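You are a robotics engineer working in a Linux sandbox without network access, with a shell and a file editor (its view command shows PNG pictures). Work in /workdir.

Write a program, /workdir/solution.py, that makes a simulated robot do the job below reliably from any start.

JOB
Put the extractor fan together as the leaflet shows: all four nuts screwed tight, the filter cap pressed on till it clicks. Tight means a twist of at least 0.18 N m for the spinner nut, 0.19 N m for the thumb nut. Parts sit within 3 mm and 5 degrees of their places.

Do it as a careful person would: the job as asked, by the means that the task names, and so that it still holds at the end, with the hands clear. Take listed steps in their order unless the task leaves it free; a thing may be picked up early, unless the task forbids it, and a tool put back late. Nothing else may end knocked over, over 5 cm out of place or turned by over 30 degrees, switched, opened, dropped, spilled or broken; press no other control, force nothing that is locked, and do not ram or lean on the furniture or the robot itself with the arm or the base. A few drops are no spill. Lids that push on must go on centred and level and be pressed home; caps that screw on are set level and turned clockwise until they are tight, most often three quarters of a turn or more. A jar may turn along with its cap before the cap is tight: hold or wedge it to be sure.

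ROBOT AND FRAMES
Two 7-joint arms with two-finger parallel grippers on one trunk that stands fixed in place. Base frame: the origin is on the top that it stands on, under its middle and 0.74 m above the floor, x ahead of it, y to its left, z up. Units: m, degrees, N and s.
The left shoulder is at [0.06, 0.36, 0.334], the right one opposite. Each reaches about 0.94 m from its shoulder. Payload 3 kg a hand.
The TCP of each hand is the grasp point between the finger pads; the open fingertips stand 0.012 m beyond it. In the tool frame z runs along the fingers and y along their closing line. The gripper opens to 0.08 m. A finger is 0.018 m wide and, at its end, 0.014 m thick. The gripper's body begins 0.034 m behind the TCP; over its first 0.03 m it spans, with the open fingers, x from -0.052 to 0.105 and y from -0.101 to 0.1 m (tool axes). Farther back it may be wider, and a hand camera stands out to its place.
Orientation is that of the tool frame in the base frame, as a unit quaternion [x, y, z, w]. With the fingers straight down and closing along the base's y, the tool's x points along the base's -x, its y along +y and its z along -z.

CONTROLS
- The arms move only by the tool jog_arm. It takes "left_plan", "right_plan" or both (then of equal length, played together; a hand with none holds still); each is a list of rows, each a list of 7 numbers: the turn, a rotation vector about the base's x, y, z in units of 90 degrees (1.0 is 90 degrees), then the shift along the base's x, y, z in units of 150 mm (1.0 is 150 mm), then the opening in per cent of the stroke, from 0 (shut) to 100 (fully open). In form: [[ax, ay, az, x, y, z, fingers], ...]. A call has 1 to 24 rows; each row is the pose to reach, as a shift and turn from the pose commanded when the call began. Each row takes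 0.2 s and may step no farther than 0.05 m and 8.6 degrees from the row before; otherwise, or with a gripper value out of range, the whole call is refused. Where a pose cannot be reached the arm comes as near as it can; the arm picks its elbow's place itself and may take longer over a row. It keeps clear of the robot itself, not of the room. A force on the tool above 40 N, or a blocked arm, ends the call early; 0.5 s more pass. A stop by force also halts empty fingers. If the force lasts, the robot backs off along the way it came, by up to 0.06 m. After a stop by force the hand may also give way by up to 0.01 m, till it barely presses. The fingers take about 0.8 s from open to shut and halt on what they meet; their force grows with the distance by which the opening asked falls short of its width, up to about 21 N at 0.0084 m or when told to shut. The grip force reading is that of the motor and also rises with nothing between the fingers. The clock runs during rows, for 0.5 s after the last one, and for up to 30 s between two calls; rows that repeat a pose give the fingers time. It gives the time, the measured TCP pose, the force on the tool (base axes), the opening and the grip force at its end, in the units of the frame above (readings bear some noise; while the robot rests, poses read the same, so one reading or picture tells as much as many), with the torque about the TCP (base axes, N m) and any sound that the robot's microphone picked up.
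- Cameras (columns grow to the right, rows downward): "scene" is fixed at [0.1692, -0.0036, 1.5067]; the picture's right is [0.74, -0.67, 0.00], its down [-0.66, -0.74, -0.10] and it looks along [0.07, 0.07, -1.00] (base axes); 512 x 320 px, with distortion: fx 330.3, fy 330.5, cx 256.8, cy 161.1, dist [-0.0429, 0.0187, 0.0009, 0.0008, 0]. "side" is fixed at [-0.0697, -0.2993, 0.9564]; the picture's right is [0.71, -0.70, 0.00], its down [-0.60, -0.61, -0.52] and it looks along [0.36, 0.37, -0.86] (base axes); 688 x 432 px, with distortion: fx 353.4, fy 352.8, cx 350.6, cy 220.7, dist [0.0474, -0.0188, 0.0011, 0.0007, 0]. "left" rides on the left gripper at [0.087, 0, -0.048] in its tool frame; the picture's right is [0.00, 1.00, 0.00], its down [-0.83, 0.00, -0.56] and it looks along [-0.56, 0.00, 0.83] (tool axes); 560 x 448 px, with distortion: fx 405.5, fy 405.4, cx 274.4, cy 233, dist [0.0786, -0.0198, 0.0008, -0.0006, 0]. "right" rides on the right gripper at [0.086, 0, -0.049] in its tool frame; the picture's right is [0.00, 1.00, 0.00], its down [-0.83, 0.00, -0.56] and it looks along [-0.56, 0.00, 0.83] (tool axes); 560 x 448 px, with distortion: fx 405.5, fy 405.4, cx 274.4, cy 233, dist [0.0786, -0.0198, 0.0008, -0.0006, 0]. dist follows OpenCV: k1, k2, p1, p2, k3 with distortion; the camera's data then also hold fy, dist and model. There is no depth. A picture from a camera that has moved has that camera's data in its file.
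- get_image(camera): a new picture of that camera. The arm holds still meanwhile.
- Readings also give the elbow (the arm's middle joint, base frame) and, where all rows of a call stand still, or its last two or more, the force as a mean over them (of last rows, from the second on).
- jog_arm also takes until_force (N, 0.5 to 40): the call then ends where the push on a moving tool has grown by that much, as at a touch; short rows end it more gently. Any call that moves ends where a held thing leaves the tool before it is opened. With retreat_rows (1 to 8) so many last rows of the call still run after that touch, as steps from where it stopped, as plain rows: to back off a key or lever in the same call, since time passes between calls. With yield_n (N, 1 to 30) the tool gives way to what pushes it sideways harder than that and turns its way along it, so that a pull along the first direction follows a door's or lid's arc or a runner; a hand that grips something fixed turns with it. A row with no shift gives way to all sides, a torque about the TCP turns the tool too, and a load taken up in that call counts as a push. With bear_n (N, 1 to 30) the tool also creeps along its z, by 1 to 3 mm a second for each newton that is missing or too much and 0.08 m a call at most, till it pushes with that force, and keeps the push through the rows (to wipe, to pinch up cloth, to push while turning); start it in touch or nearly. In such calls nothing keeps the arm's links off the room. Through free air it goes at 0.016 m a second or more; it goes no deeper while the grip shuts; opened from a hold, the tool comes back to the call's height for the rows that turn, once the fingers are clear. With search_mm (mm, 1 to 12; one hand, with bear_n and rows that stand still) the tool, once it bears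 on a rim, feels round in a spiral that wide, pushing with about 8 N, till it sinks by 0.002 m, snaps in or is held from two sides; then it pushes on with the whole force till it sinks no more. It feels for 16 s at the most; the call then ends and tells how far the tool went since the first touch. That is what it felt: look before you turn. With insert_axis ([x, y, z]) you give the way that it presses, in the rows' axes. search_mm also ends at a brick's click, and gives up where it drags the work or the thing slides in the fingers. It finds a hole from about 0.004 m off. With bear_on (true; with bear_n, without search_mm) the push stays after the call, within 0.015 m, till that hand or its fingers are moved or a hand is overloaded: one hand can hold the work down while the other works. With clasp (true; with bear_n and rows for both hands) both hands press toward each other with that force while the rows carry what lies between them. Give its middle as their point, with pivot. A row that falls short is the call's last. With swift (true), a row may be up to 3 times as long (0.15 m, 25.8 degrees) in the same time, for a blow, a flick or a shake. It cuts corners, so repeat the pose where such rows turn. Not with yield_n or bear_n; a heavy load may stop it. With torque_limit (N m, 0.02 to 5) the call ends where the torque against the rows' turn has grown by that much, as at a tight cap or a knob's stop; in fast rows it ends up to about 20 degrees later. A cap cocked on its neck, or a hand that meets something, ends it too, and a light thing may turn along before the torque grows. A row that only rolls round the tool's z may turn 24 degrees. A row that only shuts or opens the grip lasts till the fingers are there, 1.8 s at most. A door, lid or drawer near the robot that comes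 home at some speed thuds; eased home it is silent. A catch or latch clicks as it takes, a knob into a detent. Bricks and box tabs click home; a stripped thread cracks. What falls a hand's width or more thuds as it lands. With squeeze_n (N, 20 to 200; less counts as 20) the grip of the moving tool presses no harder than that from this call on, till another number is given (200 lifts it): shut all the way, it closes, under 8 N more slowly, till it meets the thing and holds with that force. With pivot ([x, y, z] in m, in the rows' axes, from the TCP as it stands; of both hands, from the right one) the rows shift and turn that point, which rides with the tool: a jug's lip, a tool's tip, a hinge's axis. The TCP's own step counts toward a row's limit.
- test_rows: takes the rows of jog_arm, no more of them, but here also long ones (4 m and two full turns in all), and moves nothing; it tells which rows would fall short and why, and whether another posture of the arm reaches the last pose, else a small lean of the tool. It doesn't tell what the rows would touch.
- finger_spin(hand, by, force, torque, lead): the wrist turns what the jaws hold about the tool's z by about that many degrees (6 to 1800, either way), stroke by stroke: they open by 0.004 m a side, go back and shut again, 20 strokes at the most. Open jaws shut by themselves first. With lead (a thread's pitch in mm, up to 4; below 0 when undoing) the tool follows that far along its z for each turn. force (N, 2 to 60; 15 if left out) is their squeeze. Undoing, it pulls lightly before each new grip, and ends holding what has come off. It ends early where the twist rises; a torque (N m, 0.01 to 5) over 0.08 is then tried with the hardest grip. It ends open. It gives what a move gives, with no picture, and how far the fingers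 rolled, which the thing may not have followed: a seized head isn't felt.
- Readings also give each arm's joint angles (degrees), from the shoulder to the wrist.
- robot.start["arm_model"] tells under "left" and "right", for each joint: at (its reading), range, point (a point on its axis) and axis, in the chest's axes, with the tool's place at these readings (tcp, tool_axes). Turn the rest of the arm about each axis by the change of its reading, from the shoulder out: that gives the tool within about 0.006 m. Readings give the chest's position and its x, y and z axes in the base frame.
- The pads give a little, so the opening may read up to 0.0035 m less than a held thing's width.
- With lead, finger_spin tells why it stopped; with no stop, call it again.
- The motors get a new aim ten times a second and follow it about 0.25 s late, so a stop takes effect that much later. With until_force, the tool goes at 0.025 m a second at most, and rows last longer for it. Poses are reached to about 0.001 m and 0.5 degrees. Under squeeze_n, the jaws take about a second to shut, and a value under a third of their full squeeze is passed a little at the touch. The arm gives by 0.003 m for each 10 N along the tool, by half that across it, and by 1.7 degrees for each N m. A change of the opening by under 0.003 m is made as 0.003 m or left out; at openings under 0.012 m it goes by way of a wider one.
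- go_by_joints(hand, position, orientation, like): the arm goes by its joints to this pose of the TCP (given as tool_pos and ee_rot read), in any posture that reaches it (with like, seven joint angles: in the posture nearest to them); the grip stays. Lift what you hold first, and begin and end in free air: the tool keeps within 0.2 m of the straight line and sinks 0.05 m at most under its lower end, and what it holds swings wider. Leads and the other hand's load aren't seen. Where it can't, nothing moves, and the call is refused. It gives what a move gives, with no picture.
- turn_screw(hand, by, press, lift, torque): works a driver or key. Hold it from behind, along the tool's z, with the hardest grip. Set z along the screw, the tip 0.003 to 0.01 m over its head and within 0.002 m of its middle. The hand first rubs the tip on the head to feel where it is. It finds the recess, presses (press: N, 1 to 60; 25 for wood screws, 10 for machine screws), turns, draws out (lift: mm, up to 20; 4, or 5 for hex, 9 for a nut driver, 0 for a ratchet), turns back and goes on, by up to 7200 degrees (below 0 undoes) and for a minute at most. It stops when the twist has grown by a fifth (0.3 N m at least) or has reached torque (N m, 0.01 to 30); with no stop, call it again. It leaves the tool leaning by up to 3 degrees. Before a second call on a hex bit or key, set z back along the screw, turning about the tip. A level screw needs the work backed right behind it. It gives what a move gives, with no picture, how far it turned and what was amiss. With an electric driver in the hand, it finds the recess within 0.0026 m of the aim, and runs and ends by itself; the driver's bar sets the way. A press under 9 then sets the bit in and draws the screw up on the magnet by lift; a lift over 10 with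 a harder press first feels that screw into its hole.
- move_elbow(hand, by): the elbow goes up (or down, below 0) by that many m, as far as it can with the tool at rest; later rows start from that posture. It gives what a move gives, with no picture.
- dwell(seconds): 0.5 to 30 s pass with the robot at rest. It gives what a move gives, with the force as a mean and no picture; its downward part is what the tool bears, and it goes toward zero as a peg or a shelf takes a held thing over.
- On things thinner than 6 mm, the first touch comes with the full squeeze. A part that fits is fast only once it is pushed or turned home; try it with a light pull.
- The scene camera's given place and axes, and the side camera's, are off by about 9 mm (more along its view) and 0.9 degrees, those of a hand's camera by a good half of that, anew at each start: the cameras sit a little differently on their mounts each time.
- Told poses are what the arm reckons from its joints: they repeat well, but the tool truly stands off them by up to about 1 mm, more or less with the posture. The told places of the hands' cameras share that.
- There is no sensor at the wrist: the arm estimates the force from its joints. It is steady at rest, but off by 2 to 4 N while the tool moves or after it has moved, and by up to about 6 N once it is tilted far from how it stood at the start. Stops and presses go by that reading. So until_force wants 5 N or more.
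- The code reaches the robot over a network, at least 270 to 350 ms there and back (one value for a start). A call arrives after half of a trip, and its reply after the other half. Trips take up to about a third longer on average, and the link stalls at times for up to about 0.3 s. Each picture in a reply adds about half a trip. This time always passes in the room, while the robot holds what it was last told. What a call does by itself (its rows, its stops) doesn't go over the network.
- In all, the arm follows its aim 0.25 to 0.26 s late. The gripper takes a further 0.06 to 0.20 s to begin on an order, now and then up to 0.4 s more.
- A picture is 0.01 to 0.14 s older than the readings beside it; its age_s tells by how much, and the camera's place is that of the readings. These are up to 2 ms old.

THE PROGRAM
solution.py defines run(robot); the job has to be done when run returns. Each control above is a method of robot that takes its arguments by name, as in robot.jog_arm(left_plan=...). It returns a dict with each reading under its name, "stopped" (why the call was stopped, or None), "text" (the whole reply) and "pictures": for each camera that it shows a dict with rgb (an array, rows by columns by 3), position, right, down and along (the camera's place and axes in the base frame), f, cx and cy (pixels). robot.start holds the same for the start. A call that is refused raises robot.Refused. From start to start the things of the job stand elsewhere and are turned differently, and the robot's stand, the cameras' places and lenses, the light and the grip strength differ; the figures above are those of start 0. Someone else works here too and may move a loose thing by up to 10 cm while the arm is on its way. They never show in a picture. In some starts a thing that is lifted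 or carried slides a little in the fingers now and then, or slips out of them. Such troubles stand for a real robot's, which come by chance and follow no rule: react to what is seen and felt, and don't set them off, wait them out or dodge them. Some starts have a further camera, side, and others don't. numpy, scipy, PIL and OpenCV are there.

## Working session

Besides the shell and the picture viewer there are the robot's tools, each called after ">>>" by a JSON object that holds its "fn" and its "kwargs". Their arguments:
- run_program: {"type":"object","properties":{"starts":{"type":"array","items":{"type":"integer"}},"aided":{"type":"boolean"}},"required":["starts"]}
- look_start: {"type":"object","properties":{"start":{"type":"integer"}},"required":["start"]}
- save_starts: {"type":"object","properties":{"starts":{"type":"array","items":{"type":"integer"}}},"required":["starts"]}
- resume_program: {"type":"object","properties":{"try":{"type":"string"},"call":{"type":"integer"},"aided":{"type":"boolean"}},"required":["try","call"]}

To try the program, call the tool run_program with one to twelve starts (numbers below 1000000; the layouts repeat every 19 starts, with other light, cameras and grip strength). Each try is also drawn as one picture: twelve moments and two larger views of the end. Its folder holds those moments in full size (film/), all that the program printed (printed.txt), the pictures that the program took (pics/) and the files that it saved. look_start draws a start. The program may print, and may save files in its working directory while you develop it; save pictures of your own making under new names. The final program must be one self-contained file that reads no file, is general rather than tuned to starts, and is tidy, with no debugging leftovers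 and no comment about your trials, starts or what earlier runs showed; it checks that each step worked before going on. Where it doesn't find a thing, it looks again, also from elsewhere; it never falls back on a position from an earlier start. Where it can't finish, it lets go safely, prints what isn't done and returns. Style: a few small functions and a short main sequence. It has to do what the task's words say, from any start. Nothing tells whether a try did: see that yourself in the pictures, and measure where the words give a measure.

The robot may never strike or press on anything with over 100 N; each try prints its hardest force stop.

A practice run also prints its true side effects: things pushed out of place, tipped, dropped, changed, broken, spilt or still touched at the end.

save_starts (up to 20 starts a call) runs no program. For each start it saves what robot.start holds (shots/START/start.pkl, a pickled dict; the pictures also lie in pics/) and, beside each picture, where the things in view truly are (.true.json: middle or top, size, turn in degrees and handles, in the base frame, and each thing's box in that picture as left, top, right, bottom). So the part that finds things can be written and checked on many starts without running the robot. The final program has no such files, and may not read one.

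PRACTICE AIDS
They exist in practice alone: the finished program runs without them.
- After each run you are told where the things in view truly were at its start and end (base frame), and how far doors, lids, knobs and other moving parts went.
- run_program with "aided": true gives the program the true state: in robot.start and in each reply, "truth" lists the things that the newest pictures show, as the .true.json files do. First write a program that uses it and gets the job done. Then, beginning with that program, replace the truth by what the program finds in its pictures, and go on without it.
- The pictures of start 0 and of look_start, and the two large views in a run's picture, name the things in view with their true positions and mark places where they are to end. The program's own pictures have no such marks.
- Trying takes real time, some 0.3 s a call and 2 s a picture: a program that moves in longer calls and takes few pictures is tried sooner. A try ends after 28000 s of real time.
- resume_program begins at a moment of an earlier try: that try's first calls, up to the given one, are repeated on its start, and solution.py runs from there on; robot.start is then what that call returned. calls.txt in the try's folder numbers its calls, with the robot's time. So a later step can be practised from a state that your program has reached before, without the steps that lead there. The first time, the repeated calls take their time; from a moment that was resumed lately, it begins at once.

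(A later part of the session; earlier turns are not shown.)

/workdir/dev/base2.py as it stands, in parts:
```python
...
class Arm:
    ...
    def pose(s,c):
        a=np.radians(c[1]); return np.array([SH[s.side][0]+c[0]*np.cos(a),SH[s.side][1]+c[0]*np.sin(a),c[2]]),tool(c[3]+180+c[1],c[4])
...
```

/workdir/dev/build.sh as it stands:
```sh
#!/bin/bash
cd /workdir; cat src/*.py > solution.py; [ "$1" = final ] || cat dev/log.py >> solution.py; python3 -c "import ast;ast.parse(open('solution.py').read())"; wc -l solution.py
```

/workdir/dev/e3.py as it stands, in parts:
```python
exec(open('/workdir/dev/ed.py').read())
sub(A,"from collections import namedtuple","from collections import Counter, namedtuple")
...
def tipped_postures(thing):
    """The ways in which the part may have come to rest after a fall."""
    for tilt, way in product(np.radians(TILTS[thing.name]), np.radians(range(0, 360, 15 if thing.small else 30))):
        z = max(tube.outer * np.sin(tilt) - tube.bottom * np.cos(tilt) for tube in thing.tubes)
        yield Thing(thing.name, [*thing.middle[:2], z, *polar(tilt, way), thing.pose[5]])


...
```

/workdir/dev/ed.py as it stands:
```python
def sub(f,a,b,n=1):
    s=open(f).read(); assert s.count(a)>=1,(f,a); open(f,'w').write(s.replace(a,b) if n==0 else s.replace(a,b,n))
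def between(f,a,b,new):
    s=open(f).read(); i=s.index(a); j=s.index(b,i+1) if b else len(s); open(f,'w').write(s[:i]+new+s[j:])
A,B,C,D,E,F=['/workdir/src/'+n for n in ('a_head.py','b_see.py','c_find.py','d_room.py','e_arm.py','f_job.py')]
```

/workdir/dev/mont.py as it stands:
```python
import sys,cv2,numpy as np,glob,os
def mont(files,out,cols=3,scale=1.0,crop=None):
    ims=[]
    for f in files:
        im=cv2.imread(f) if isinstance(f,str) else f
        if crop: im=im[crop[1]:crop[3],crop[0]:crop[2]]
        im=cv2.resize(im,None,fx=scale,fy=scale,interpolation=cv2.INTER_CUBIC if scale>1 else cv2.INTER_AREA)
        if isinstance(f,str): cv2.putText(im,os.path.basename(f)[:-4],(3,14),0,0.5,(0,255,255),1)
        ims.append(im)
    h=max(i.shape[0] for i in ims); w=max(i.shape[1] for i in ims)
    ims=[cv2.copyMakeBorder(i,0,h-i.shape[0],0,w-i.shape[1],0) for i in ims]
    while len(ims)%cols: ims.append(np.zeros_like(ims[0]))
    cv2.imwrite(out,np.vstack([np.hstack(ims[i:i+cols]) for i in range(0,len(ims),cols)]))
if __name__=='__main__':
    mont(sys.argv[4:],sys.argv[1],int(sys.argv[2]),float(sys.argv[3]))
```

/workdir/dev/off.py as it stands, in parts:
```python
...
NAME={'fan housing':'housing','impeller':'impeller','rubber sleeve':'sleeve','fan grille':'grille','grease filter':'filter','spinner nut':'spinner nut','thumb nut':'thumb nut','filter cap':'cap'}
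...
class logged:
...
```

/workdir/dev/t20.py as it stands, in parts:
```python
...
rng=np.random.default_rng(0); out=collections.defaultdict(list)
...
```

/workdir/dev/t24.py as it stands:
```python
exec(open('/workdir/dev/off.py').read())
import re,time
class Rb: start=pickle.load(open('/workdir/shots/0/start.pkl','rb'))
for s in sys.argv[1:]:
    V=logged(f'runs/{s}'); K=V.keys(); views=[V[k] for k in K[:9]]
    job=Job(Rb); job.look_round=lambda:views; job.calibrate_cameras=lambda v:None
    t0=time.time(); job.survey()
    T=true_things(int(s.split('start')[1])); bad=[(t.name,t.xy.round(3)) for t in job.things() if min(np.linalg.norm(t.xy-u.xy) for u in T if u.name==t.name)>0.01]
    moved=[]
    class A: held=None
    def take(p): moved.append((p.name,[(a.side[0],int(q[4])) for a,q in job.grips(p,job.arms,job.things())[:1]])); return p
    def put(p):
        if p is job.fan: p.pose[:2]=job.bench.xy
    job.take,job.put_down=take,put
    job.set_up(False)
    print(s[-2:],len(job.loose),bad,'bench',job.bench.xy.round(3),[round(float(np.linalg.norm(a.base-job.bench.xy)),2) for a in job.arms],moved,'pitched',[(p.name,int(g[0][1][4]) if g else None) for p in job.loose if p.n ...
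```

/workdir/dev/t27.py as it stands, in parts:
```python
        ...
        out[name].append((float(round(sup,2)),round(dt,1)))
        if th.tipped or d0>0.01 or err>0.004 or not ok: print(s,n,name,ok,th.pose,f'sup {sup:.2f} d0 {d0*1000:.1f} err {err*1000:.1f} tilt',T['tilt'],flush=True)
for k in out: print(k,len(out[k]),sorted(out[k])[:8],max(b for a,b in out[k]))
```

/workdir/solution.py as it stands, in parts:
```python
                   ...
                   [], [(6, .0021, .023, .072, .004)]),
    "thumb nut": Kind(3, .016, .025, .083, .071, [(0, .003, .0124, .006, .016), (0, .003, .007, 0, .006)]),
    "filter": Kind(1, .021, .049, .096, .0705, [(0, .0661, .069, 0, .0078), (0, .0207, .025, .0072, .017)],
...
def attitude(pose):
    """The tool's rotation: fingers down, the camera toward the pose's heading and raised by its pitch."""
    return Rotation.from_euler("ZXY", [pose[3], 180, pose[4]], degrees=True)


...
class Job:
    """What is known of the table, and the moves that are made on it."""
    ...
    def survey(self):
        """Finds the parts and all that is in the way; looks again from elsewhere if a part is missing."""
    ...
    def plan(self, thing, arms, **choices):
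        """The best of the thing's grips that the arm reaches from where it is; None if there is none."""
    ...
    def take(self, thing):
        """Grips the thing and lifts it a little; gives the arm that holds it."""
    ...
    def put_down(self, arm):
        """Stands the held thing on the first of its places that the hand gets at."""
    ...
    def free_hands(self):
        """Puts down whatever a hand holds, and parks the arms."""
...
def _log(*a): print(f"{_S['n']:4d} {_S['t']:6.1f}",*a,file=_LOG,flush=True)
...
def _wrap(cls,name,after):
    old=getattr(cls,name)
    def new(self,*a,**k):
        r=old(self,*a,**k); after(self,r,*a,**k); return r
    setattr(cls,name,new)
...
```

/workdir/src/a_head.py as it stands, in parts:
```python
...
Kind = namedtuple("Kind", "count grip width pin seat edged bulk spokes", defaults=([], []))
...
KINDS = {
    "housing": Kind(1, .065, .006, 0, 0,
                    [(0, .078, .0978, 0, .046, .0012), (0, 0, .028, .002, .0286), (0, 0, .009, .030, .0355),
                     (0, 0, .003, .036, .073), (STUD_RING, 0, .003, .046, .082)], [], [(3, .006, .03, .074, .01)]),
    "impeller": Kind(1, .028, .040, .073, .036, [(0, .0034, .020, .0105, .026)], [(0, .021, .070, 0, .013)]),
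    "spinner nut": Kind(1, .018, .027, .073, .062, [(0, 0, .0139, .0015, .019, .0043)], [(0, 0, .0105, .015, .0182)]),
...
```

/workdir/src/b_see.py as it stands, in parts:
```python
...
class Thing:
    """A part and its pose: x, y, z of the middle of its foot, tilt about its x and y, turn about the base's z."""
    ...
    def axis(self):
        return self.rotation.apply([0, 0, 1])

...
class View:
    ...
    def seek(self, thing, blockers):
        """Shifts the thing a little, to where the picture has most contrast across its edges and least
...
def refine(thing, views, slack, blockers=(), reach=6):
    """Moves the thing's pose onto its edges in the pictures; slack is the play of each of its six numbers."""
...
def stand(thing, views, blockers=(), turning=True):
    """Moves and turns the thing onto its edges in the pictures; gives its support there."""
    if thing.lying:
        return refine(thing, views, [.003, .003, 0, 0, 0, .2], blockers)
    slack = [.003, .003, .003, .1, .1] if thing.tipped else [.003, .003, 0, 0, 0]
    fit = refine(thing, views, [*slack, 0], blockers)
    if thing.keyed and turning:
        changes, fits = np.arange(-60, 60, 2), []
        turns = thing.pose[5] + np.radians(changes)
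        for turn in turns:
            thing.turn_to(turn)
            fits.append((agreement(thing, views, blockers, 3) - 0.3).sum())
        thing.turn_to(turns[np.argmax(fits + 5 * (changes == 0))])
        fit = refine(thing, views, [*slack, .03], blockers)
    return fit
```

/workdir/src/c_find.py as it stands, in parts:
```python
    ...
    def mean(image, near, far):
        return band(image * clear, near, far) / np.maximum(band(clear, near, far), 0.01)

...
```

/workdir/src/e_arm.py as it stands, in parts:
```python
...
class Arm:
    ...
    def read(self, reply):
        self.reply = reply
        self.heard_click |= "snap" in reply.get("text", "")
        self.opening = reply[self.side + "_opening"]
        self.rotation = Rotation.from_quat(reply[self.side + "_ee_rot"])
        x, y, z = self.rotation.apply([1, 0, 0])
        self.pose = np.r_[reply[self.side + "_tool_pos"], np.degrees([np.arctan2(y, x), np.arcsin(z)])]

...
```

```bash
cd /workdir; sed -i 's/or not ok: print/or ok<0.2: print/; s/print(s,n,name,ok,th.pose/print(s[-2:],n,name,round(ok,2),th.pose.round(3)/' dev/t27.py
(timeout 570 python3 dev/t24.py 021_start{46,49,50,51,52,53,54,55,56,57,59,60} 019_start{42,43,44,45,47,48} > tmp/t24.txt 2>&1 &
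timeout 570 python3 dev/t27.py 025_start{65,67,68,71,72,75,76} > tmp/t27.txt 2>&1; wait); cut -c1-200 tmp/t24.txt; cut -c1-170 tmp/t27.txt | tail -45
```

```text
46 11 [] bench [ 0.368 -0.018] [0.49, 0.46] [('thumb nut', [('r', 0)]), ('thumb nut', [('r', 0)]), ('housing', [('r', 0)])] pitched [('grille', 15), ('spinner nut', 45)]
49 11 [] bench [ 0.392 -0.05 ] [0.53, 0.45] [('filter', [('l', 0)]), ('thumb nut', [('l', 0)]), ('housing', [('r', 0)])] pitched [('grille', 15)]
50 11 [] bench [ 0.428 -0.136] [0.62, 0.43] [('thumb nut', [('l', 0)]), ('spinner nut', [('r', 0)]), ('housing', [('l', 25)])] pitched [('grille', 15)]
51 11 [] bench [ 0.36  -0.006] [0.47, 0.46] [('thumb nut', [('r', 0)]), ('housing', [('l', 35)])] pitched [('grille', 25), ('filter', 45)]
52 11 [] bench [ 0.402 -0.052] [0.54, 0.46] [('thumb nut', [('r', 0)]), ('thumb nut', [('r', 0)]), ('housing', [('r', 0)])] pitched [('grille', 25)]
53 11 [] bench [ 0.398 -0.074] [0.55, 0.44] [('filter', [('l', 0)]), ('thumb nut', [('r', 0)]), ('thumb nut', [('r', 0)]), ('housing', [('l', 35)])] pitched [('grille', 15), ('sleeve', 15)]
54 11 [] bench [0.356 0.   ] [0.47, 0.47] [('thumb nut', [('r', 0)]), ('thumb nut', [('l', 0)]), ('housing', [('l', 35)])] pitched [('grille', 15)]
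55 11 [] bench [0.318 0.   ] [0.44, 0.44] [('filter', [('l', 0)]), ('thumb nut', [('l', 0)]), ('spinner nut', [('r', 0)]), ('housing', [('l', 25)])] pitched []
56 11 [] bench [0.314 0.   ] [0.44, 0.44] [('impeller', [('r', 0)]), ('thumb nut', [('r', 0)]), ('thumb nut', [('r', 0)]), ('housing', [('l', 35)])] pitched [('grille', 15)]
57 11 [] bench [ 0.382 -0.028] [0.5, 0.46] [('thumb nut', [('r', 0)]), ('housing', [('l', 25)])] pitched [('grille', 35), ('filter', 25)]
59 11 [] bench [ 0.38  -0.022] [0.5, 0.47] [('housing', [('l', 25)])] pitched [('grille', 35), ('cap', 15)]
60 11 [] bench [0.348 0.   ] [0.46, 0.46] [('thumb nut', [('l', 0)]), ('housing', [('l', 25)])] pitched [('grille', 25)]
42 11 [] bench [0.374 0.052] [0.44, 0.52] [('thumb nut', [('r', 0)]), ('thumb nut', [('l', 0)]), ('housing', [('r', 0)])] pitched [('filter', 35), ('sleeve', 25)]
43 11 [] bench [0.358 0.014] [0.46, 0.48] [('thumb nut', [('l', 0)]), ('thumb nut', [('l', 0)]), ('spinner nut', [('l', 0)]), ('housing', [('l', 15)])] pitched [('impeller', 35)]
44 11 [] bench [ 0.374 -0.054] [0.52, 0.44] [('thumb nut', [('l', 0)]), ('spinner nut', [('r', 0)]), ('housing', [('l', 25)])] pitched []
45 11 [] bench [0.346 0.   ] [0.46, 0.46] [('housing', [('l', 25)])] pitched [('grille', 25), ('filter', 25)]
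47 11 [] bench [ 0.426 -0.102] [0.59, 0.45] [('filter', [('l', 0)]), ('thumb nut', [('l', 0)]), ('housing', [('l', 25)])] pitched []
48 11 [] bench [ 0.43 -0.13] [0.61, 0.44] [('spinner nut', [('r', 0)]), ('thumb nut', [('r', 45)]), ('housing', [('l', 35)])] pitched [('filter', 35)]
67 587 thumb nut 0.4 [ 0.299 -0.069  0.012  1.517 -0.407 -0.086] sup 0.47 d0 47.7 err 19.9 tilt 0
67 640 thumb nut 0.47 [ 0.299 -0.068  0.007  0.94  -0.298 -0.   ] sup 0.54 d0 47.6 err 20.7 tilt 0
67 694 thumb nut 0.0 [ 0.278 -0.042 -0.     0.     0.    -0.   ] sup 0.00 d0 46.8 err 46.8 tilt 0
71 105 impeller 0.14 [ 0.205 -0.033 -0.    -0.    -0.     0.   ] sup 0.14 d0 55.3 err 57.2 tilt 0
71 108 impeller -0.15 [ 0.213 -0.042  0.01   0.139 -0.23   0.   ] sup 0.05 d0 68.9 err 69.4 tilt 0
71 111 impeller 0.33 [ 0.216 -0.002  0.     0.     0.     0.   ] sup 0.33 d0 45.4 err 50.9 tilt 0
71 114 impeller 0.38 [ 0.192 -0.04  -0.     0.    -0.     0.   ] sup 0.38 d0 54.9 err 55.3 tilt 0
72 59 filter 0.04 [ 0.24  -0.067  0.    -0.     0.    -0.   ] sup 0.04 d0 61.9 err 60.8 tilt 0
72 417 thumb nut 0.63 [ 0.398  0.015 -0.     0.    -0.     0.   ] sup 0.63 d0 93.7 err 127.9 tilt 0
75 418 thumb nut 0.51 [ 0.363 -0.165 -0.002 -0.458  0.168 -0.   ] sup 0.58 d0 0.5 err 9.5 tilt 0
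75 479 thumb nut 0.58 [ 0.136  0.129 -0.002 -0.317 -0.217  0.   ] sup 0.65 d0 0.5 err 7.4 tilt 0
thumb nut 90 [(0.0, 0.6), (0.34, 1.1), (0.35, 1.0), (0.36, 0.9), (0.38, 0.9), (0.39, 1.0), (0.4, 1.0), (0.42, 0.8)] 1.1
impeller 25 [(0.05, 2.2), (0.14, 2.2), (0.33, 2.1), (0.38, 2.2), (0.46, 2.4), (0.49, 0.0), (0.5, 0.0), (0.53, 0.0)] 2.4
spinner nut 20 [(0.2, 0.6), (0.31, 0.6), (0.31, 0.6), (0.34, 0.5), (0.35, 0.5), (0.35, 0.6), (0.37, 0.5), (0.37, 0.6)] 0.6
sleeve 50 [(0.7, 0.0), (0.79, 0.0), (0.79, 0.0), (0.79, 0.0), (0.79, 0.0), (0.8, 0.0), (0.8, 0.0), (0.81, 0.0)] 0.0
grille 26 [(0.28, 9.0), (0.35, 8.7), (0.43, 9.1), (0.47, 8.8), (0.47, 9.0), (0.48, 1.1), (0.58, 1.0), (0.6, 1.1)] 9.1
filter 20 [(0.04, 3.5), (0.45, 3.7), (0.47, 3.1), (0.48, 0.0), (0.58, 0.0), (0.67, 0.0), (0.67, 0.0), (0.68, 0.0)] 3.7
cap 12 [(0.5, 0.0), (0.55, 0.0), (0.65, 0.0), (0.67, 0.0), (0.77, 0.0), (0.79, 0.0), (0.82, 0.0), (0.85, 0.0)] 0.0
```

```bash
cd /workdir; cat > dev/e4.py <<'E'
exec(open('/workdir/dev/ed.py').read())
sub(B,"    if thing.lying:\n        return refine(","    if thing.tipped and thing.small:\n        return refine(")
E
python3 dev/e4.py; cat > dev/t34.py <<'E'
exec(open('/workdir/dev/off.py').read())
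import re
rows=[]
for s in sys.argv[1:]:
    V=logged(f'runs/{s}'); L=open(f'runs/{s}/log.txt').read()
    for n,name in re.findall(r'^ *(\d+) +[\d.]+ LOC ([a-z ]+) \[',L,re.M):
        if 'nut' not in name: continue
        v=V[int(n)]; loose=[Thing(a,p) for a,p in v.e['loose']]
        th=min((t for t in loose if t.name==name),key=lambda t:np.linalg.norm(t.xy-v.tcp[:2]))
        T=min([t for t in v.e['truth'] if NAME.get(t['name'])==name],key=lambda t:np.linalg.norm(th.xy-t['centre'][:2]))
        if np.linalg.norm(th.xy-T['centre'][:2])>0.01: continue
        up=stand(th,[v]); G=sorted(tipped_postures(th),key=lambda g:-v.seek(g,[]))[:8]; S=[stand(g,[v]) for g in G]
        rows.append((name[:2],round(float(max(S)-up),2),round(float(up),2),round(np.degrees(np.arccos(G[np.argmax(S)].axis[2]))),s[-2:],n))
for k in ('th','sp'):
    r=sorted([x for x in rows if x[0]==k],key=lambda x:-x[1]); print(len(r),r[:8])
E
(timeout 570 python3 dev/t34.py 025_start{65,67,68,71,72,75} > tmp/a.txt 2>&1 & timeout 570 python3 dev/t34.py 025_start{76,78,79,80} 022_start{61,62,63,64,66,69,70,73} > tmp/b.txt 2>&1; wait); cat tmp/a.txt tmp/b.txt
```

```text
78 [('th', 0.03, 0.43, 90, '65', '393'), ('th', 0.03, 0.4, 57, '75', '88'), ('th', 0.02, 0.39, 90, '75', '120'), ('th', -0.0, 0.42, 90, '75', '375'), ('th', -0.01, 0.44, 57, '71', '412'), ('th', -0.01, 0.47, 90, '75', '498'), ('th', -0.02, 0.42, 57, '65', '73'), ('th', -0.03, 0.44, 57, '67', '437')]
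18 [('sp', -0.1, 0.37, 90, '72', '197'), ('sp', -0.11, 0.41, 90, '71', '199'), ('sp', -0.13, 0.35, 90, '68', '252'), ('sp', -0.13, 0.38, 90, '71', '201'), ('sp', -0.13, 0.35, 90, '72', '195'), ('sp', -0.14, 0.2, 90, '65', '123'), ('sp', -0.14, 0.31, 90, '65', '141'), ('sp', -0.14, 0.43, 90, '67', '89')]
104 [('th', 0.06, 0.33, 57, '64', '343'), ('th', 0.05, 0.38, 90, '76', '302'), ('th', 0.04, 0.36, 90, '61', '78'), ('th', 0.04, 0.37, 57, '64', '298'), ('th', 0.04, 0.42, 90, '73', '346'), ('th', 0.02, 0.38, 57, '78', '325'), ('th', 0.02, 0.37, 90, '61', '262'), ('th', 0.02, 0.44, 90, '73', '301')]
29 [('sp', -0.03, 0.2, 90, '66', '127'), ('sp', -0.06, 0.32, 90, '80', '161'), ('sp', -0.07, 0.37, 90, '62', '143'), ('sp', -0.09, 0.29, 90, '73', '125'), ('sp', -0.1, 0.31, 90, '76', '114'), ('sp', -0.1, 0.39, 90, '79', '106'), ('sp', -0.1, 0.36, 90, '63', '75'), ('sp', -0.1, 0.33, 90, '66', '125')]
```

```bash
cd /workdir; cat > dev/t35.py <<'E'
exec(open('/workdir/dev/off.py').read())
import re
D=[]
for s in [f'025_start{k}' for k in (65,68,72,75,76,78,79,80)]:
    V=logged(f'runs/{s}'); L=open(f'runs/{s}/log.txt').read()
    for n,x,y in re.findall(r'^ *(\d+) +[\d.]+ LOC thumb nut \[ *([-\d.]+) +([-\d.]+)',L,re.M)[:6]:
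        D.append((V[int(n)],[float(x),float(y)]))
V=logged('runs/025_start67'); Ly=[V[n] for n in (587,640,694)]
def ev(outer,bevel,inner,bottom,top=.016):
    KINDS['thumb nut']=Kind(3,.016,.025,.083,.071,[(0,inner,outer,bottom,top,bevel),(0,inner,.007,0,bottom)])
    S=[stand(Thing('thumb nut',p),[v]) for v,p in D]
    l=[stand(Thing('thumb nut',[.2387,-.1443,outer,np.pi/2,0,np.pi]),[v]) for v in Ly]
    print((outer,bevel,inner,bottom,top),np.percentile(S,[5,50]).round(2),np.mean(l).round(2))
for o,b in ((.0124,0),(.0127,0),(.013,0),(.0127,.0005),(.013,.0005),(.013,.0008),(.0122,0)): ev(o,b,.003,.006)
for i in (.0025,.0028,.0033): ev(.0127,0,i,.006)
for b in (.005,.0055,.0065,.007): ev(.0127,0,.003,b)
E
python3 dev/t35.py
```

```text
(0.0124, 0, 0.003, 0.006, 0.016) [0.38 0.54] 0.55
(0.0127, 0, 0.003, 0.006, 0.016) [0.41 0.52] 0.65
(0.013, 0, 0.003, 0.006, 0.016) [0.33 0.42] 0.74
(0.0127, 0.0005, 0.003, 0.006, 0.016) [0.47 0.58] 0.63
(0.013, 0.0005, 0.003, 0.006, 0.016) [0.39 0.47] 0.71
(0.013, 0.0008, 0.003, 0.006, 0.016) [0.42 0.55] 0.68
(0.0122, 0, 0.003, 0.006, 0.016) [0.32 0.53] 0.55
(0.0127, 0, 0.0025, 0.006, 0.016) [0.4  0.49] 0.64
(0.0127, 0, 0.0028, 0.006, 0.016) [0.4  0.51] 0.65
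(0.0127, 0, 0.0033, 0.006, 0.016) [0.41 0.53] 0.64
(0.0127, 0, 0.003, 0.005, 0.016) [0.36 0.47] 0.61
(0.0127, 0, 0.003, 0.0055, 0.016) [0.38 0.49] 0.64
(0.0127, 0, 0.003, 0.0065, 0.016) [0.46 0.56] 0.59
(0.0127, 0, 0.003, 0.007, 0.016) [0.43 0.56] 0.52
```

```bash
cd /workdir; sed -i '/^for o,b in/,$d' dev/t35.py; cat >> dev/t35.py <<'E'
for a in ((.0127,.0005,.003,.0065),(.0128,.0006,.003,.0065),(.0128,.0007,.003,.0065),(.0129,.0007,.003,.0065),(.0128,.0006,.003,.007),(.0128,.0005,.003,.006,.0155),(.0128,.0003,.003,.006,.0155),(.0127,.0006,.003,.0065)): ev(*a)
E
python3 dev/t35.py
```

```text
(0.0127, 0.0005, 0.003, 0.0065, 0.016) [0.45 0.57] 0.57
(0.0128, 0.0006, 0.003, 0.0065, 0.016) [0.45 0.58] 0.59
(0.0128, 0.0007, 0.003, 0.0065, 0.016) [0.46 0.59] 0.59
(0.0129, 0.0007, 0.003, 0.0065, 0.016) [0.44 0.57] 0.62
(0.0128, 0.0006, 0.003, 0.007, 0.016) [0.45 0.55] 0.57
(0.0128, 0.0005, 0.003, 0.006, 0.0155) [0.46 0.55] 0.56
(0.0128, 0.0003, 0.003, 0.006, 0.0155) [0.46 0.57] 0.59
(0.0127, 0.0006, 0.003, 0.0065, 0.016) [0.46 0.58] 0.57
```

```bash
cd /workdir; cat > dev/e5.py <<'E'
exec(open('/workdir/dev/ed.py').read())
sub(A,"[(0, .003, .0124, .006, .016), (0,","[(0, .003, .0127, .006, .016, .0005), (0,")
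E
python3 dev/e5.py
cat > dev/lay.hook <<'E'


# ======== practice only: lays small parts on their sides first, to exercise the recovery
def _lay(s,r,again):
    if getattr(s,'laid',0): return
    s.laid=1; rng=np.random.default_rng(int(s.robot.start['pictures']['left']['rgb'].sum())%1000)
    names=['spinner nut','sleeve','sleeve'] if rng.random()<0.35 else ['thumb nut']*3+['sleeve']
    parts=list(s.loose); plan=s.plan
    for n in names:
        part=next(p for p in parts if p.name==n); parts.remove(part)
        try:
            s.plan=lambda t,arms,**k: plan(t,arms,**({'pitches':[-20]}|k))
            arm=s.take(part); del s.plan
            arm.level=50; part.pose[3:5]=0
            arm.offset=attitude([0,0,0,0,50]).inv().apply([0,0,-0.014])
            s.put_down(arm); _log('INDUCED lay',n)
        except Mishap: s.__dict__.pop('plan',0); s.free_hands()
    first=['spinner nut']+['sleeve']*3 if 'spinner nut' in names else ['sleeve']*3+['thumb nut']*3
    for n in first: s.wanted.remove(n)
    s.wanted[:0]=first; s.stop_at=11-len(first)
    s.free_hands(); s.survey()
_wrap(Job,'set_up',_lay)
_wrap(Job,'fit',lambda s,r,again: len(s.wanted)<=s.stop_at and s.wanted.clear())
Job.screw=lambda s,arm:0
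E
bash dev/build.sh; cat dev/lay.hook >> solution.py; cat dev/t20.py dev/t20b.py
```

```text
1148 solution.py
exec(open('/workdir/dev/off.py').read())
import time,re,collections
rng=np.random.default_rng(0); out=collections.defaultdict(list)
def scores(seat,fan,view,bl):
    guesses=[Thing(seat.name,seat.pose+[0,0,rise,0,0,0]) for rise in np.arange(0,seat.slide,0.003)]
    sc=[refine(g,[view],[.0002,.0002,.003,0,0,.003],[fan]+bl,reach=4) for g in guesses]
    g=guesses[int(np.argmax(sc))]
    own=agreement(g,[view],[fan]+bl,1.5)
    a=agreement(fan,[view],bl,1.5); b=agreement(fan,[view],bl+[g],1.5)
    hid=(a.sum()-b.sum())/max(len(a)-len(b),1)
    return max(sc),hid,len(own),len(a)-len(b),g.pose[2]-seat.pose[2]
R=[]
for s in sys.argv[2:]:
    V=logged(f'runs/{s}'); L=open(f'runs/{s}/log.txt').read()
    ns=[int(n) for n in re.findall(r'^ *(\d+) +[\d.]+ LOC housing',L,re.M)]
    for n in ns:
        v=V[n]; name=v.e['wanted'][0]
        if v.e['bench'] is None or not any(t['name']=='fan housing' for t in v.e['truth']): continue
        true,on=true_fan(v)
        k=int(np.argmin([np.linalg.norm(true.seat_for(name,k).xy-v.tcp[:2]) for k in range(3)])) if KINDS[name].count==3 else 0
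        if np.linalg.norm(true.seat_for(name,k).xy-v.tcp[:2])>0.02 or v.tcp[2]>0.22: continue
        if v.e['held'] and name in('impeller','grille','filter'): continue
        fan=fan_of(v,(name,k)); dz=[d for a,b,d in on if (a,b)==(name,k)]
        whole=deepcopy(fan); whole.pose+=[*rng.normal(0,.0005,2),0,0,0,0]
        bl=held_of(v)
        whole.take_in(whole.seat_for(name,k)); locate(whole,v,bl,fan.seat_for(name,k).at_studs); fan.pose=whole.pose
        R.append((s,n,name,dz[0] if dz else None,*scores(fan.seat_for(name,k),fan,v,bl)))
        nxt={'spinner nut':None,'thumb nut':'filter'}.get(name)
        if name=='thumb nut' and dz and len(v.e['wanted'])==3:
            fan=fan_of(v); locate(fan,v,[]); R.append((s,n,'filter',None,*scores(fan.seat_for('filter',0),fan,v,[])))
        if name=='grille' and dz:
            fan=fan_of(v); locate(fan,v,[]); R.append((s,n,'filter',None,*scores(fan.seat_for('filter',0),fan,v,[])))
        if name=='spinner nut' and dz and dz[0]<.002:
            fan=fan_of(v); locate(fan,v,[]); R.append((s,n,'grille',None,*scores(fan.seat_for('grille',0),fan,v,[])))
pickle.dump(R,open(f'tmp/t20_{sys.argv[1]}.pkl','wb'))
import pickle,collections,glob
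R=sum((pickle.load(open(f,'rb')) for f in glob.glob('/workdir/tmp/t20_*.pkl')),[])
out=collections.defaultdict(list)
for s,n,name,dz,sc,hid,a,b,r in R: out[name,dz is not None].append((sc,hid,b,(r-dz)*1000 if dz is not None else 0,s[-2:],n))
for k in sorted(out):
    L=sorted(out[k],reverse=not k[1])
    print(k,len(L),' '.join(f"{a:.2f}/{b:.2f}({c})" for a,b,c,*_ in L[:12]))
    if k[1]: print('    dz err',sorted(round(l[3],1) for l in L if abs(l[3])>1.2),'hid max',max(l[1] for l in L).round(2))
    else: print('    hid min',min(l[1] for l in L).round(2))
```

>>> {"fn": "run_program", "kwargs": {"starts": [65,67,74,75,78,81], "aided": true}}

```text
start 65: the program ran to its end; ended at 1194 s after 432 calls; force stops 0; side effects: none; picture: runs/026_start65/film.png
truly, at the start (base frame, m): fan housing middle [0.361, 0.308, 0.042], turned -94.0 degrees; impeller middle [0.147, 0.095, 0.013], turned -174.0 degrees; rubber sleeve middle [0.461, 0.621, 0.01], turned -90.0 degrees; rubber sleeve middle [0.505, 0.644, 0.01], turned 45.0 degrees; rubber sleeve middle [0.421, 0.451, 0.01], turned -17.0 degrees; fan grille middle [0.11, 0.639, 0.015], turned 151.0 degrees; grease filter middle [0.188, -0.116, 0.009], turned 99.0 degrees; spinner nut middle [0.181, 0.28, 0.01], turned 48.0 degrees; thumb nut middle [0.342, 0.02, 0.008], turned 91.0 degrees; thumb nut middle [0.345, 0.144, 0.008], turned -113.0 degrees; thumb nut middle [0.467, 0.045, 0.008], turned -109.0 degrees; filter cap middle [0.384, 0.637, 0.009], turned -97.0 degrees; leaflet middle [0.614, 0.246, 0.133], turned -90.0 degrees
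truly, at the end (base frame, m): fan housing middle [0.368, -0.018, 0.042], turned -114.0 degrees; impeller middle [0.147, 0.095, 0.013], turned -174.0 degrees; rubber sleeve middle [0.46, 0.579, 0.009], turned 179.0 degrees; rubber sleeve middle [0.498, 0.642, 0.009], turned 140.0 degrees; rubber sleeve middle [0.421, 0.451, 0.01], turned -17.0 degrees; fan grille middle [0.11, 0.639, 0.015], turned 151.0 degrees; grease filter middle [0.188, -0.116, 0.009], turned 99.0 degrees; spinner nut middle [0.35, -0.02, 0.042], turned -48.0 degrees; thumb nut middle [0.278, 0.117, 0.008], turned 90.0 degrees; thumb nut middle [0.345, 0.144, 0.008], turned -113.0 degrees; thumb nut middle [0.432, 0.149, 0.008], turned -108.0 degrees; filter cap middle [0.384, 0.637, 0.009], turned -97.0 degrees; amber soap bottle middle [0.36, -0.45, 0.052], turned -94.0 degrees; leaflet middle [0.624, -0.345, 0.133], turned -90.0 degrees
Mishap: the spinner nut does not go on
Mishap: the spinner nut does not go on
Mishap: the spinner nut is not seen in its place
Mishap: no spinner nut is in sight and in reach
Mishap: no spinner nut is in sight and in reach
Mishap: no spinner nut is in sight and in reach
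Mishap: no spinner nut is in sight and in reach
Mishap: no spinner nut is in sight and in reach
Giving up. Not done: spinner nut, sleeve, sleeve, sleeve, impeller, grille, thumb nut, thumb nut, thumb nut, filter, cap

start 67: the program ran to its end; ended at 468 s after 195 calls; force stops 0; side effects: none; picture: runs/026_start67/film.png
truly, at the start (base frame, m): fan housing middle [0.261, 0.313, 0.042], turned -74.0 degrees; impeller middle [0.218, 0.041, 0.013], turned 79.0 degrees; rubber sleeve middle [0.389, 0.12, 0.01], turned 162.0 degrees; rubber sleeve middle [0.244, 0.15, 0.01], turned -68.0 degrees; rubber sleeve middle [0.408, 0.321, 0.01], turned -177.0 degrees; fan grille middle [0.5, 0.636, 0.015], turned -122.0 degrees; grease filter middle [0.098, -0.159, 0.009], turned -75.0 degrees; spinner nut middle [0.487, -0.004, 0.01], turned -21.0 degrees; thumb nut middle [0.451, 0.196, 0.008], turned 28.0 degrees; thumb nut middle [0.368, 0.021, 0.008], turned 158.0 degrees; thumb nut middle [0.275, -0.253, 0.008], turned 175.0 degrees; filter cap middle [0.466, 0.336, 0.009], turned -82.0 degrees; leaflet middle [0.619, 0.182, 0.133], turned -89.0 degrees
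truly, at the end (base frame, m): fan housing middle [0.429, -0.131, 0.042], turned -179.0 degrees; impeller middle [0.218, 0.041, 0.013], turned 79.0 degrees; rubber sleeve middle [0.389, 0.12, 0.01], turned 162.0 degrees; rubber sleeve middle [0.256, 0.178, 0.009], turned -169.0 degrees; rubber sleeve middle [0.371, 0.293, 0.009], turned -149.0 degrees; fan grille middle [0.5, 0.636, 0.015], turned -122.0 degrees; grease filter middle [0.098, -0.159, 0.009], turned -75.0 degrees; spinner nut middle [0.262, -0.1, 0.014], turned -81.0 degrees; thumb nut middle [0.451, 0.196, 0.008], turned 28.0 degrees; thumb nut middle [0.368, 0.021, 0.008], turned 158.0 degrees; thumb nut middle [0.252, -0.184, 0.008], turned -165.0 degrees; filter cap middle [0.466, 0.336, 0.009], turned -82.0 degrees; leaflet middle [0.619, 0.182, 0.133], turned -89.0 degrees
Mishap: the thumb nut slipped out of the fingers
Mishap: the spinner nut is not where it was
Mishap: the right arm is stuck
Mishap: the right arm is stuck
Mishap: the right arm is stuck
Mishap: the right arm is stuck
Mishap: the right arm is stuck
Mishap: the right arm is stuck
Giving up. Not done: spinner nut, sleeve, sleeve, sleeve, impeller, grille, thumb nut, thumb nut, thumb nut, filter, cap

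start 74: the program ran to its end; ended at 810 s after 396 calls; force stops 0; side effects: none; picture: runs/026_start74/film.png
truly, at the start (base frame, m): fan housing middle [0.266, 0.453, 0.042], turned -68.0 degrees; impeller middle [0.338, 0.187, 0.013], turned 24.0 degrees; rubber sleeve middle [0.586, 0.616, 0.01], turned -84.0 degrees; rubber sleeve middle [0.43, 0.365, 0.01], turned 127.0 degrees; rubber sleeve middle [0.425, 0.431, 0.01], turned -66.0 degrees; fan grille middle [0.349, 0.727, 0.015], turned -168.0 degrees; grease filter middle [0.203, -0.043, 0.009], turned -140.0 degrees; spinner nut middle [0.468, 0.068, 0.01], turned -138.0 degrees; thumb nut middle [0.206, 0.226, 0.008], turned -171.0 degrees; thumb nut middle [0.378, -0.138, 0.008], turned -126.0 degrees; thumb nut middle [0.481, 0.0, 0.008], turned 178.0 degrees; filter cap middle [0.521, 0.596, 0.009], turned 15.0 degrees; leaflet middle [0.62, 0.296, 0.133], turned -93.0 degrees; leaflet middle [0.624, -0.345, 0.133], turned -90.0 degrees
truly, at the end (base frame, m): fan housing middle [0.316, 0.002, 0.042], turned -169.0 degrees; impeller middle [0.338, 0.187, 0.013], turned 24.0 degrees; rubber sleeve middle [0.381, 0.059, 0.056], turned -125.0 degrees; rubber sleeve middle [0.332, -0.084, 0.056], turned 114.0 degrees; rubber sleeve middle [0.232, 0.031, 0.056], turned -134.0 degrees; fan grille middle [0.349, 0.727, 0.015], turned -168.0 degrees; grease filter middle [0.141, -0.112, 0.009], turned -150.0 degrees; spinner nut middle [0.512, 0.04, 0.01], turned -138.0 degrees; thumb nut middle [0.382, 0.06, 0.085], turned -64.0 degrees; thumb nut middle [0.232, 0.031, 0.085], turned -101.0 degrees; thumb nut middle [0.332, -0.084, 0.085], turned -123.0 degrees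; filter cap middle [0.521, 0.596, 0.009], turned 15.0 degrees; amber soap bottle middle [0.36, -0.45, 0.052], turned -94.0 degrees; leaflet middle [0.624, -0.345, 0.133], turned -90.0 degrees
Mishap: the spinner nut is not where it was
The fan is put together.

start 75: the program ran to its end; ended at 1285 s after 623 calls; force stops 1, the hardest at 40 N; side effects: none; picture: runs/026_start75/film.png
truly, at the start (base frame, m): fan housing middle [0.261, 0.331, 0.042], turned 20.0 degrees; impeller middle [0.224, 0.0, 0.013], turned 173.0 degrees; rubber sleeve middle [0.222, 0.147, 0.01], turned 53.0 degrees; rubber sleeve middle [0.558, 0.523, 0.01], turned 61.0 degrees; rubber sleeve middle [0.428, 0.624, 0.01], turned 169.0 degrees; fan grille middle [0.206, 0.627, 0.015], turned 52.0 degrees; grease filter middle [0.281, -0.206, 0.009], turned 110.0 degrees; spinner nut middle [0.428, -0.174, 0.01], turned -120.0 degrees; thumb nut middle [0.273, 0.118, 0.008], turned -9.0 degrees; thumb nut middle [0.132, 0.135, 0.008], turned -171.0 degrees; thumb nut middle [0.338, -0.01, 0.008], turned 63.0 degrees; filter cap middle [0.451, 0.445, 0.009], turned -86.0 degrees; leaflet middle [0.624, -0.445, 0.133], turned -90.0 degrees; pot brush middle [0.335, -0.355, 0.041], turned -180.0 degrees
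truly, at the end (base frame, m): fan housing middle [0.316, 0.001, 0.042], turned -58.0 degrees; impeller middle [0.334, 0.227, 0.013], turned 71.0 degrees; rubber sleeve middle [0.318, -0.087, 0.056], turned 93.0 degrees; rubber sleeve middle [0.238, 0.043, 0.056], turned -65.0 degrees; rubber sleeve middle [0.39, 0.047, 0.056], turned 169.0 degrees; fan grille middle [0.206, 0.627, 0.015], turned 52.0 degrees; grease filter middle [0.281, -0.206, 0.009], turned 110.0 degrees; spinner nut middle [0.316, 0.001, 0.078], turned -15.0 degrees; thumb nut middle [0.15, 0.058, 0.008], turned 40.0 degrees; thumb nut middle [0.132, 0.135, 0.008], turned -171.0 degrees; thumb nut middle [0.151, -0.031, 0.008], turned -166.0 degrees; filter cap middle [0.451, 0.445, 0.009], turned -86.0 degrees; leaflet middle [0.624, -0.445, 0.133], turned -90.0 degrees
Mishap: no upright hand gets at the sleeve
Mishap: no upright hand gets at the sleeve
Mishap: no upright hand gets at the sleeve
The fan is put together.

start 78: the program ran to its end; ended at 1003 s after 372 calls; force stops 0; side effects: none; picture: runs/026_start78/film.png
truly, at the start (base frame, m): fan housing middle [0.27, 0.273, 0.042], turned -179.0 degrees; impeller middle [0.135, 0.026, 0.013], turned 179.0 degrees; rubber sleeve middle [0.356, 0.579, 0.01], turned 139.0 degrees; rubber sleeve middle [0.497, 0.381, 0.01], turned -120.0 degrees; rubber sleeve middle [0.449, 0.368, 0.01], turned 90.0 degrees; fan grille middle [0.121, 0.539, 0.015], turned -60.0 degrees; grease filter middle [0.292, -0.198, 0.009], turned 145.0 degrees; spinner nut middle [0.429, 0.192, 0.01], turned 179.0 degrees; thumb nut middle [0.322, 0.133, 0.008], turned 111.0 degrees; thumb nut middle [0.538, -0.179, 0.008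], turned -3.0 degrees; thumb nut middle [0.407, 0.142, 0.008], turned -174.0 degrees; filter cap middle [0.319, 0.432, 0.009], turned -7.0 degrees; leaflet middle [0.627, 0.24, 0.133], turned -89.0 degrees
truly, at the end (base frame, m): fan housing middle [0.381, -0.02, 0.042], turned 122.0 degrees; impeller middle [0.135, 0.026, 0.013], turned 179.0 degrees; rubber sleeve middle [0.356, 0.579, 0.01], turned 139.0 degrees; rubber sleeve middle [0.4, 0.485, 0.009], turned -71.0 degrees; rubber sleeve middle [0.394, 0.346, 0.009], turned 41.0 degrees; fan grille middle [0.121, 0.539, 0.015], turned -60.0 degrees; grease filter middle [0.292, -0.198, 0.009], turned 145.0 degrees; spinner nut middle [0.321, -0.007, 0.014], turned 32.0 degrees; thumb nut middle [0.322, 0.133, 0.008], turned 111.0 degrees; thumb nut middle [0.538, -0.179, 0.008], turned -3.0 degrees; thumb nut middle [0.407, 0.142, 0.008], turned -174.0 degrees; filter cap middle [0.319, 0.432, 0.009], turned -7.0 degrees; leaflet middle [0.624, -0.445, 0.133], turned -90.0 degrees
Mishap: the spinner nut is not where it was
Mishap: the spinner nut is not seen in its place
Mishap: no spinner nut is in sight and in reach
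Mishap: no spinner nut is in sight and in reach
Mishap: no spinner nut is in sight and in reach
Mishap: no spinner nut is in sight and in reach
Mishap: no spinner nut is in sight and in reach
Mishap: no spinner nut is in sight and in reach
Giving up. Not done: spinner nut, sleeve, sleeve, sleeve, impeller, grille, thumb nut, thumb nut, thumb nut, filter, cap

start 81: the program ran to its end; ended at 1242 s after 447 calls; force stops 0; side effects: none; picture: runs/026_start81/film.png
truly, at the start (base frame, m): fan housing middle [0.312, 0.417, 0.042], turned -87.0 degrees; impeller middle [0.173, 0.185, 0.013], turned 93.0 degrees; rubber sleeve middle [0.284, 0.174, 0.01], turned -16.0 degrees; rubber sleeve middle [0.525, 0.677, 0.01], turned -117.0 degrees; rubber sleeve middle [0.444, 0.358, 0.01], turned 45.0 degrees; fan grille middle [0.307, 0.657, 0.015], turned 152.0 degrees; grease filter middle [0.179, -0.042, 0.009], turned 72.0 degrees; spinner nut middle [0.496, -0.075, 0.01], turned 82.0 degrees; thumb nut middle [0.36, 0.09, 0.008], turned 12.0 degrees; thumb nut middle [0.463, -0.017, 0.008], turned 63.0 degrees; thumb nut middle [0.429, -0.141, 0.008], turned 54.0 degrees; filter cap middle [0.522, 0.588, 0.009], turned -115.0 degrees; leaflet middle [0.598, 0.282, 0.133], turned -88.0 degrees; pot brush middle [0.335, -0.255, 0.041], turned -180.0 degrees; pump spring middle [0.25, -0.22, 0.013], turned -180.0 degrees; leaflet middle [0.624, -0.345, 0.133], turned -90.0 degrees
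truly, at the end (base frame, m): fan housing middle [0.359, 0.014, 0.042], turned -167.0 degrees; impeller middle [0.173, 0.185, 0.013], turned 93.0 degrees; rubber sleeve middle [0.284, 0.174, 0.01], turned -16.0 degrees; rubber sleeve middle [0.525, 0.677, 0.01], turned -117.0 degrees; rubber sleeve middle [0.321, 0.31, 0.009], turned 20.0 degrees; fan grille middle [0.307, 0.657, 0.015], turned 152.0 degrees; grease filter middle [0.179, -0.042, 0.009], turned 72.0 degrees; spinner nut middle [0.381, 0.064, 0.014], turned -75.0 degrees; thumb nut middle [0.414, 0.247, 0.008], turned 37.0 degrees; thumb nut middle [0.374, 0.197, 0.008], turned 83.0 degrees; thumb nut middle [0.429, -0.141, 0.008], turned 54.0 degrees; filter cap middle [0.522, 0.588, 0.009], turned -115.0 degrees; amber soap bottle middle [0.36, -0.45, 0.052], turned -94.0 degrees; leaflet middle [0.624, -0.345, 0.133], turned -90.0 degrees
Mishap: the thumb nut slipped out of the fingers
Mishap: the spinner nut does not go on
Mishap: the spinner nut found nothing to rest on
Mishap: the spinner nut is not seen in its place
Mishap: no spinner nut is in sight and in reach
Mishap: the fingers did not close on the spinner nut
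Mishap: no spinner nut is in sight and in reach
Mishap: no spinner nut is in sight and in reach
Mishap: no spinner nut is in sight and in reach
Giving up. Not done: spinner nut, sleeve, sleeve, sleeve, impeller, grille, thumb nut, thumb nut, thumb nut, filter, cap
```

```bash
cd /workdir; for s in 65 67 78 81; do echo == $s; awk '/INDUCED lay sleeve/{c++} c>=1' runs/026_start$s/log.txt | grep 'PLAN spin\|LOC spin\|MISHAP\|HELD spin\|passed its' | cut -c1-175 | head -11; done
```

```text
== 65
 177  373.1 PLAN spinner nut ('right', array([ 0.631, 69.21 ,  0.018, 50.79 ,  0.   ]))
 178  373.1 PLAN spinner nut ('right', array([ 0.631, 69.21 ,  0.018, 50.79 ,  0.   ]))
 181  410.4 LOC spinner nut [ 0.2839  0.2308 -0.    ] sup 0.18 n 166  err [-2.1  1.8] dz -0.0 tilt 180
 183  412.7 LOC spinner nut [ 0.2832  0.233  -0.    ] sup 0.16 n 229  err [-2.8  4. ] dz -0.0 tilt 180
 188  422.0 PLAN spinner nut ('right', array([ 0.46 , 47.994,  0.08 , 42.006,  0.   ]))
 190  427.8 HELD spinner nut  err [-0.8  5.4] dz 0.4 tilt 180
 197  487.9 MISHAP the spinner nut does not go on
 199  489.2 PLAN spinner nut ('right', array([ 0.611, 69.312,  0.018, 50.688,  0.   ]))
 226  540.5 PLAN spinner nut ('left', array([  0.488, -50.83 ,   0.08 , -49.17 ,   0.   ]))
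 232  579.3 PLAN spinner nut ('right', array([ 0.611, 69.158,  0.018, 50.842,  0.   ]))
 233  579.3 PLAN spinner nut ('right', array([ 0.611, 69.158,  0.018, 50.842,  0.   ]))
== 67
 189  462.0 MISHAP the right arm did not get through: None
 189  462.0 MISHAP the right arm is stuck
 190  463.1 MISHAP the right arm did not get through: None
 190  463.1 MISHAP the right arm is stuck
 191  464.1 MISHAP the right arm did not get through: None
 191  464.1 MISHAP the right arm is stuck
 192  465.1 MISHAP the right arm did not get through: None
 192  465.1 MISHAP the right arm is stuck
 193  466.2 MISHAP the right arm did not get through: None
 193  466.2 MISHAP the right arm is stuck
 194  467.3 MISHAP the right arm did not get through: None
== 78
 134  297.5 PLAN spinner nut ('right', array([ 0.693, 60.236,  0.018, 49.764,  0.   ]))
 135  297.5 PLAN spinner nut ('right', array([ 0.693, 60.236,  0.018, 49.764,  0.   ]))
 138  330.0 LOC spinner nut [ 0.4025  0.2429 -0.    ] sup 0.15 n 150  err [-2.5  1.9] dz 4.0 tilt 106
 140  332.1 LOC spinner nut [ 0.4034  0.2405 -0.    ] sup 0.13 n 211  err [-1.6 -0.5] dz 4.0 tilt 106
 140  332.1 MISHAP the spinner nut is not where it was
 161  368.2 PLAN spinner nut ('left', array([  0.498, -50.062,   0.08 , -49.938,   0.   ]))
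 166  402.4 PLAN spinner nut ('left', array([  0.363, -19.001,   0.018, -50.999,   0.   ]))
 167  402.4 PLAN spinner nut ('left', array([  0.363, -19.001,   0.018, -50.999,   0.   ]))
 169  408.2 LOC spinner nut [ 0.4042  0.2418 -0.    ] sup 0.19 n 177  err [-0.8  0.8] dz 4.0 tilt 106
 171  410.8 LOC spinner nut [0.4035 0.243  0.    ] sup 0.17 n 259  err [-1.5  2. ] dz 4.0 tilt 106
 176  419.8 PLAN spinner nut ('left', array([  0.499, -49.975,   0.08 , -50.025,   0.   ]))
== 81
 167  400.6 MISHAP no hand gets at the sleeve
 186  431.3 PLAN spinner nut ('left', array([  0.526, -68.118,   0.018, -41.882,   0.   ]))
 187  431.3 PLAN spinner nut ('left', array([  0.526, -68.118,   0.018, -41.882,   0.   ]))
 190  470.1 LOC spinner nut [ 0.2555 -0.1292 -0.    ] sup 0.47 n 163  err [-0.5 -2.2] dz -0.0 tilt 180
 192  473.3 LOC spinner nut [ 0.2551 -0.1317 -0.    ] sup 0.32 n 230  err [-0.9 -4.7] dz -0.0 tilt 180
 197  483.4 PLAN spinner nut ('left', array([  0.458, -49.156,   0.08 , -50.844,   0.   ]))
 199  488.0 HELD spinner nut  err [-1.5 -4.4] dz -0.4 tilt 180
 206  548.0 MISHAP the spinner nut does not go on
 208  549.3 PLAN spinner nut ('left', array([  0.547, -71.234,   0.018,  -8.766,   0.   ]))
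 233  598.8 PLAN spinner nut ('right', array([ 0.479, 51.236,  0.08 , 48.764,  0.   ]))
 240  640.9 PLAN spinner nut ('left', array([  0.543, -71.098,   0.018, -18.902,   0.   ]))
```

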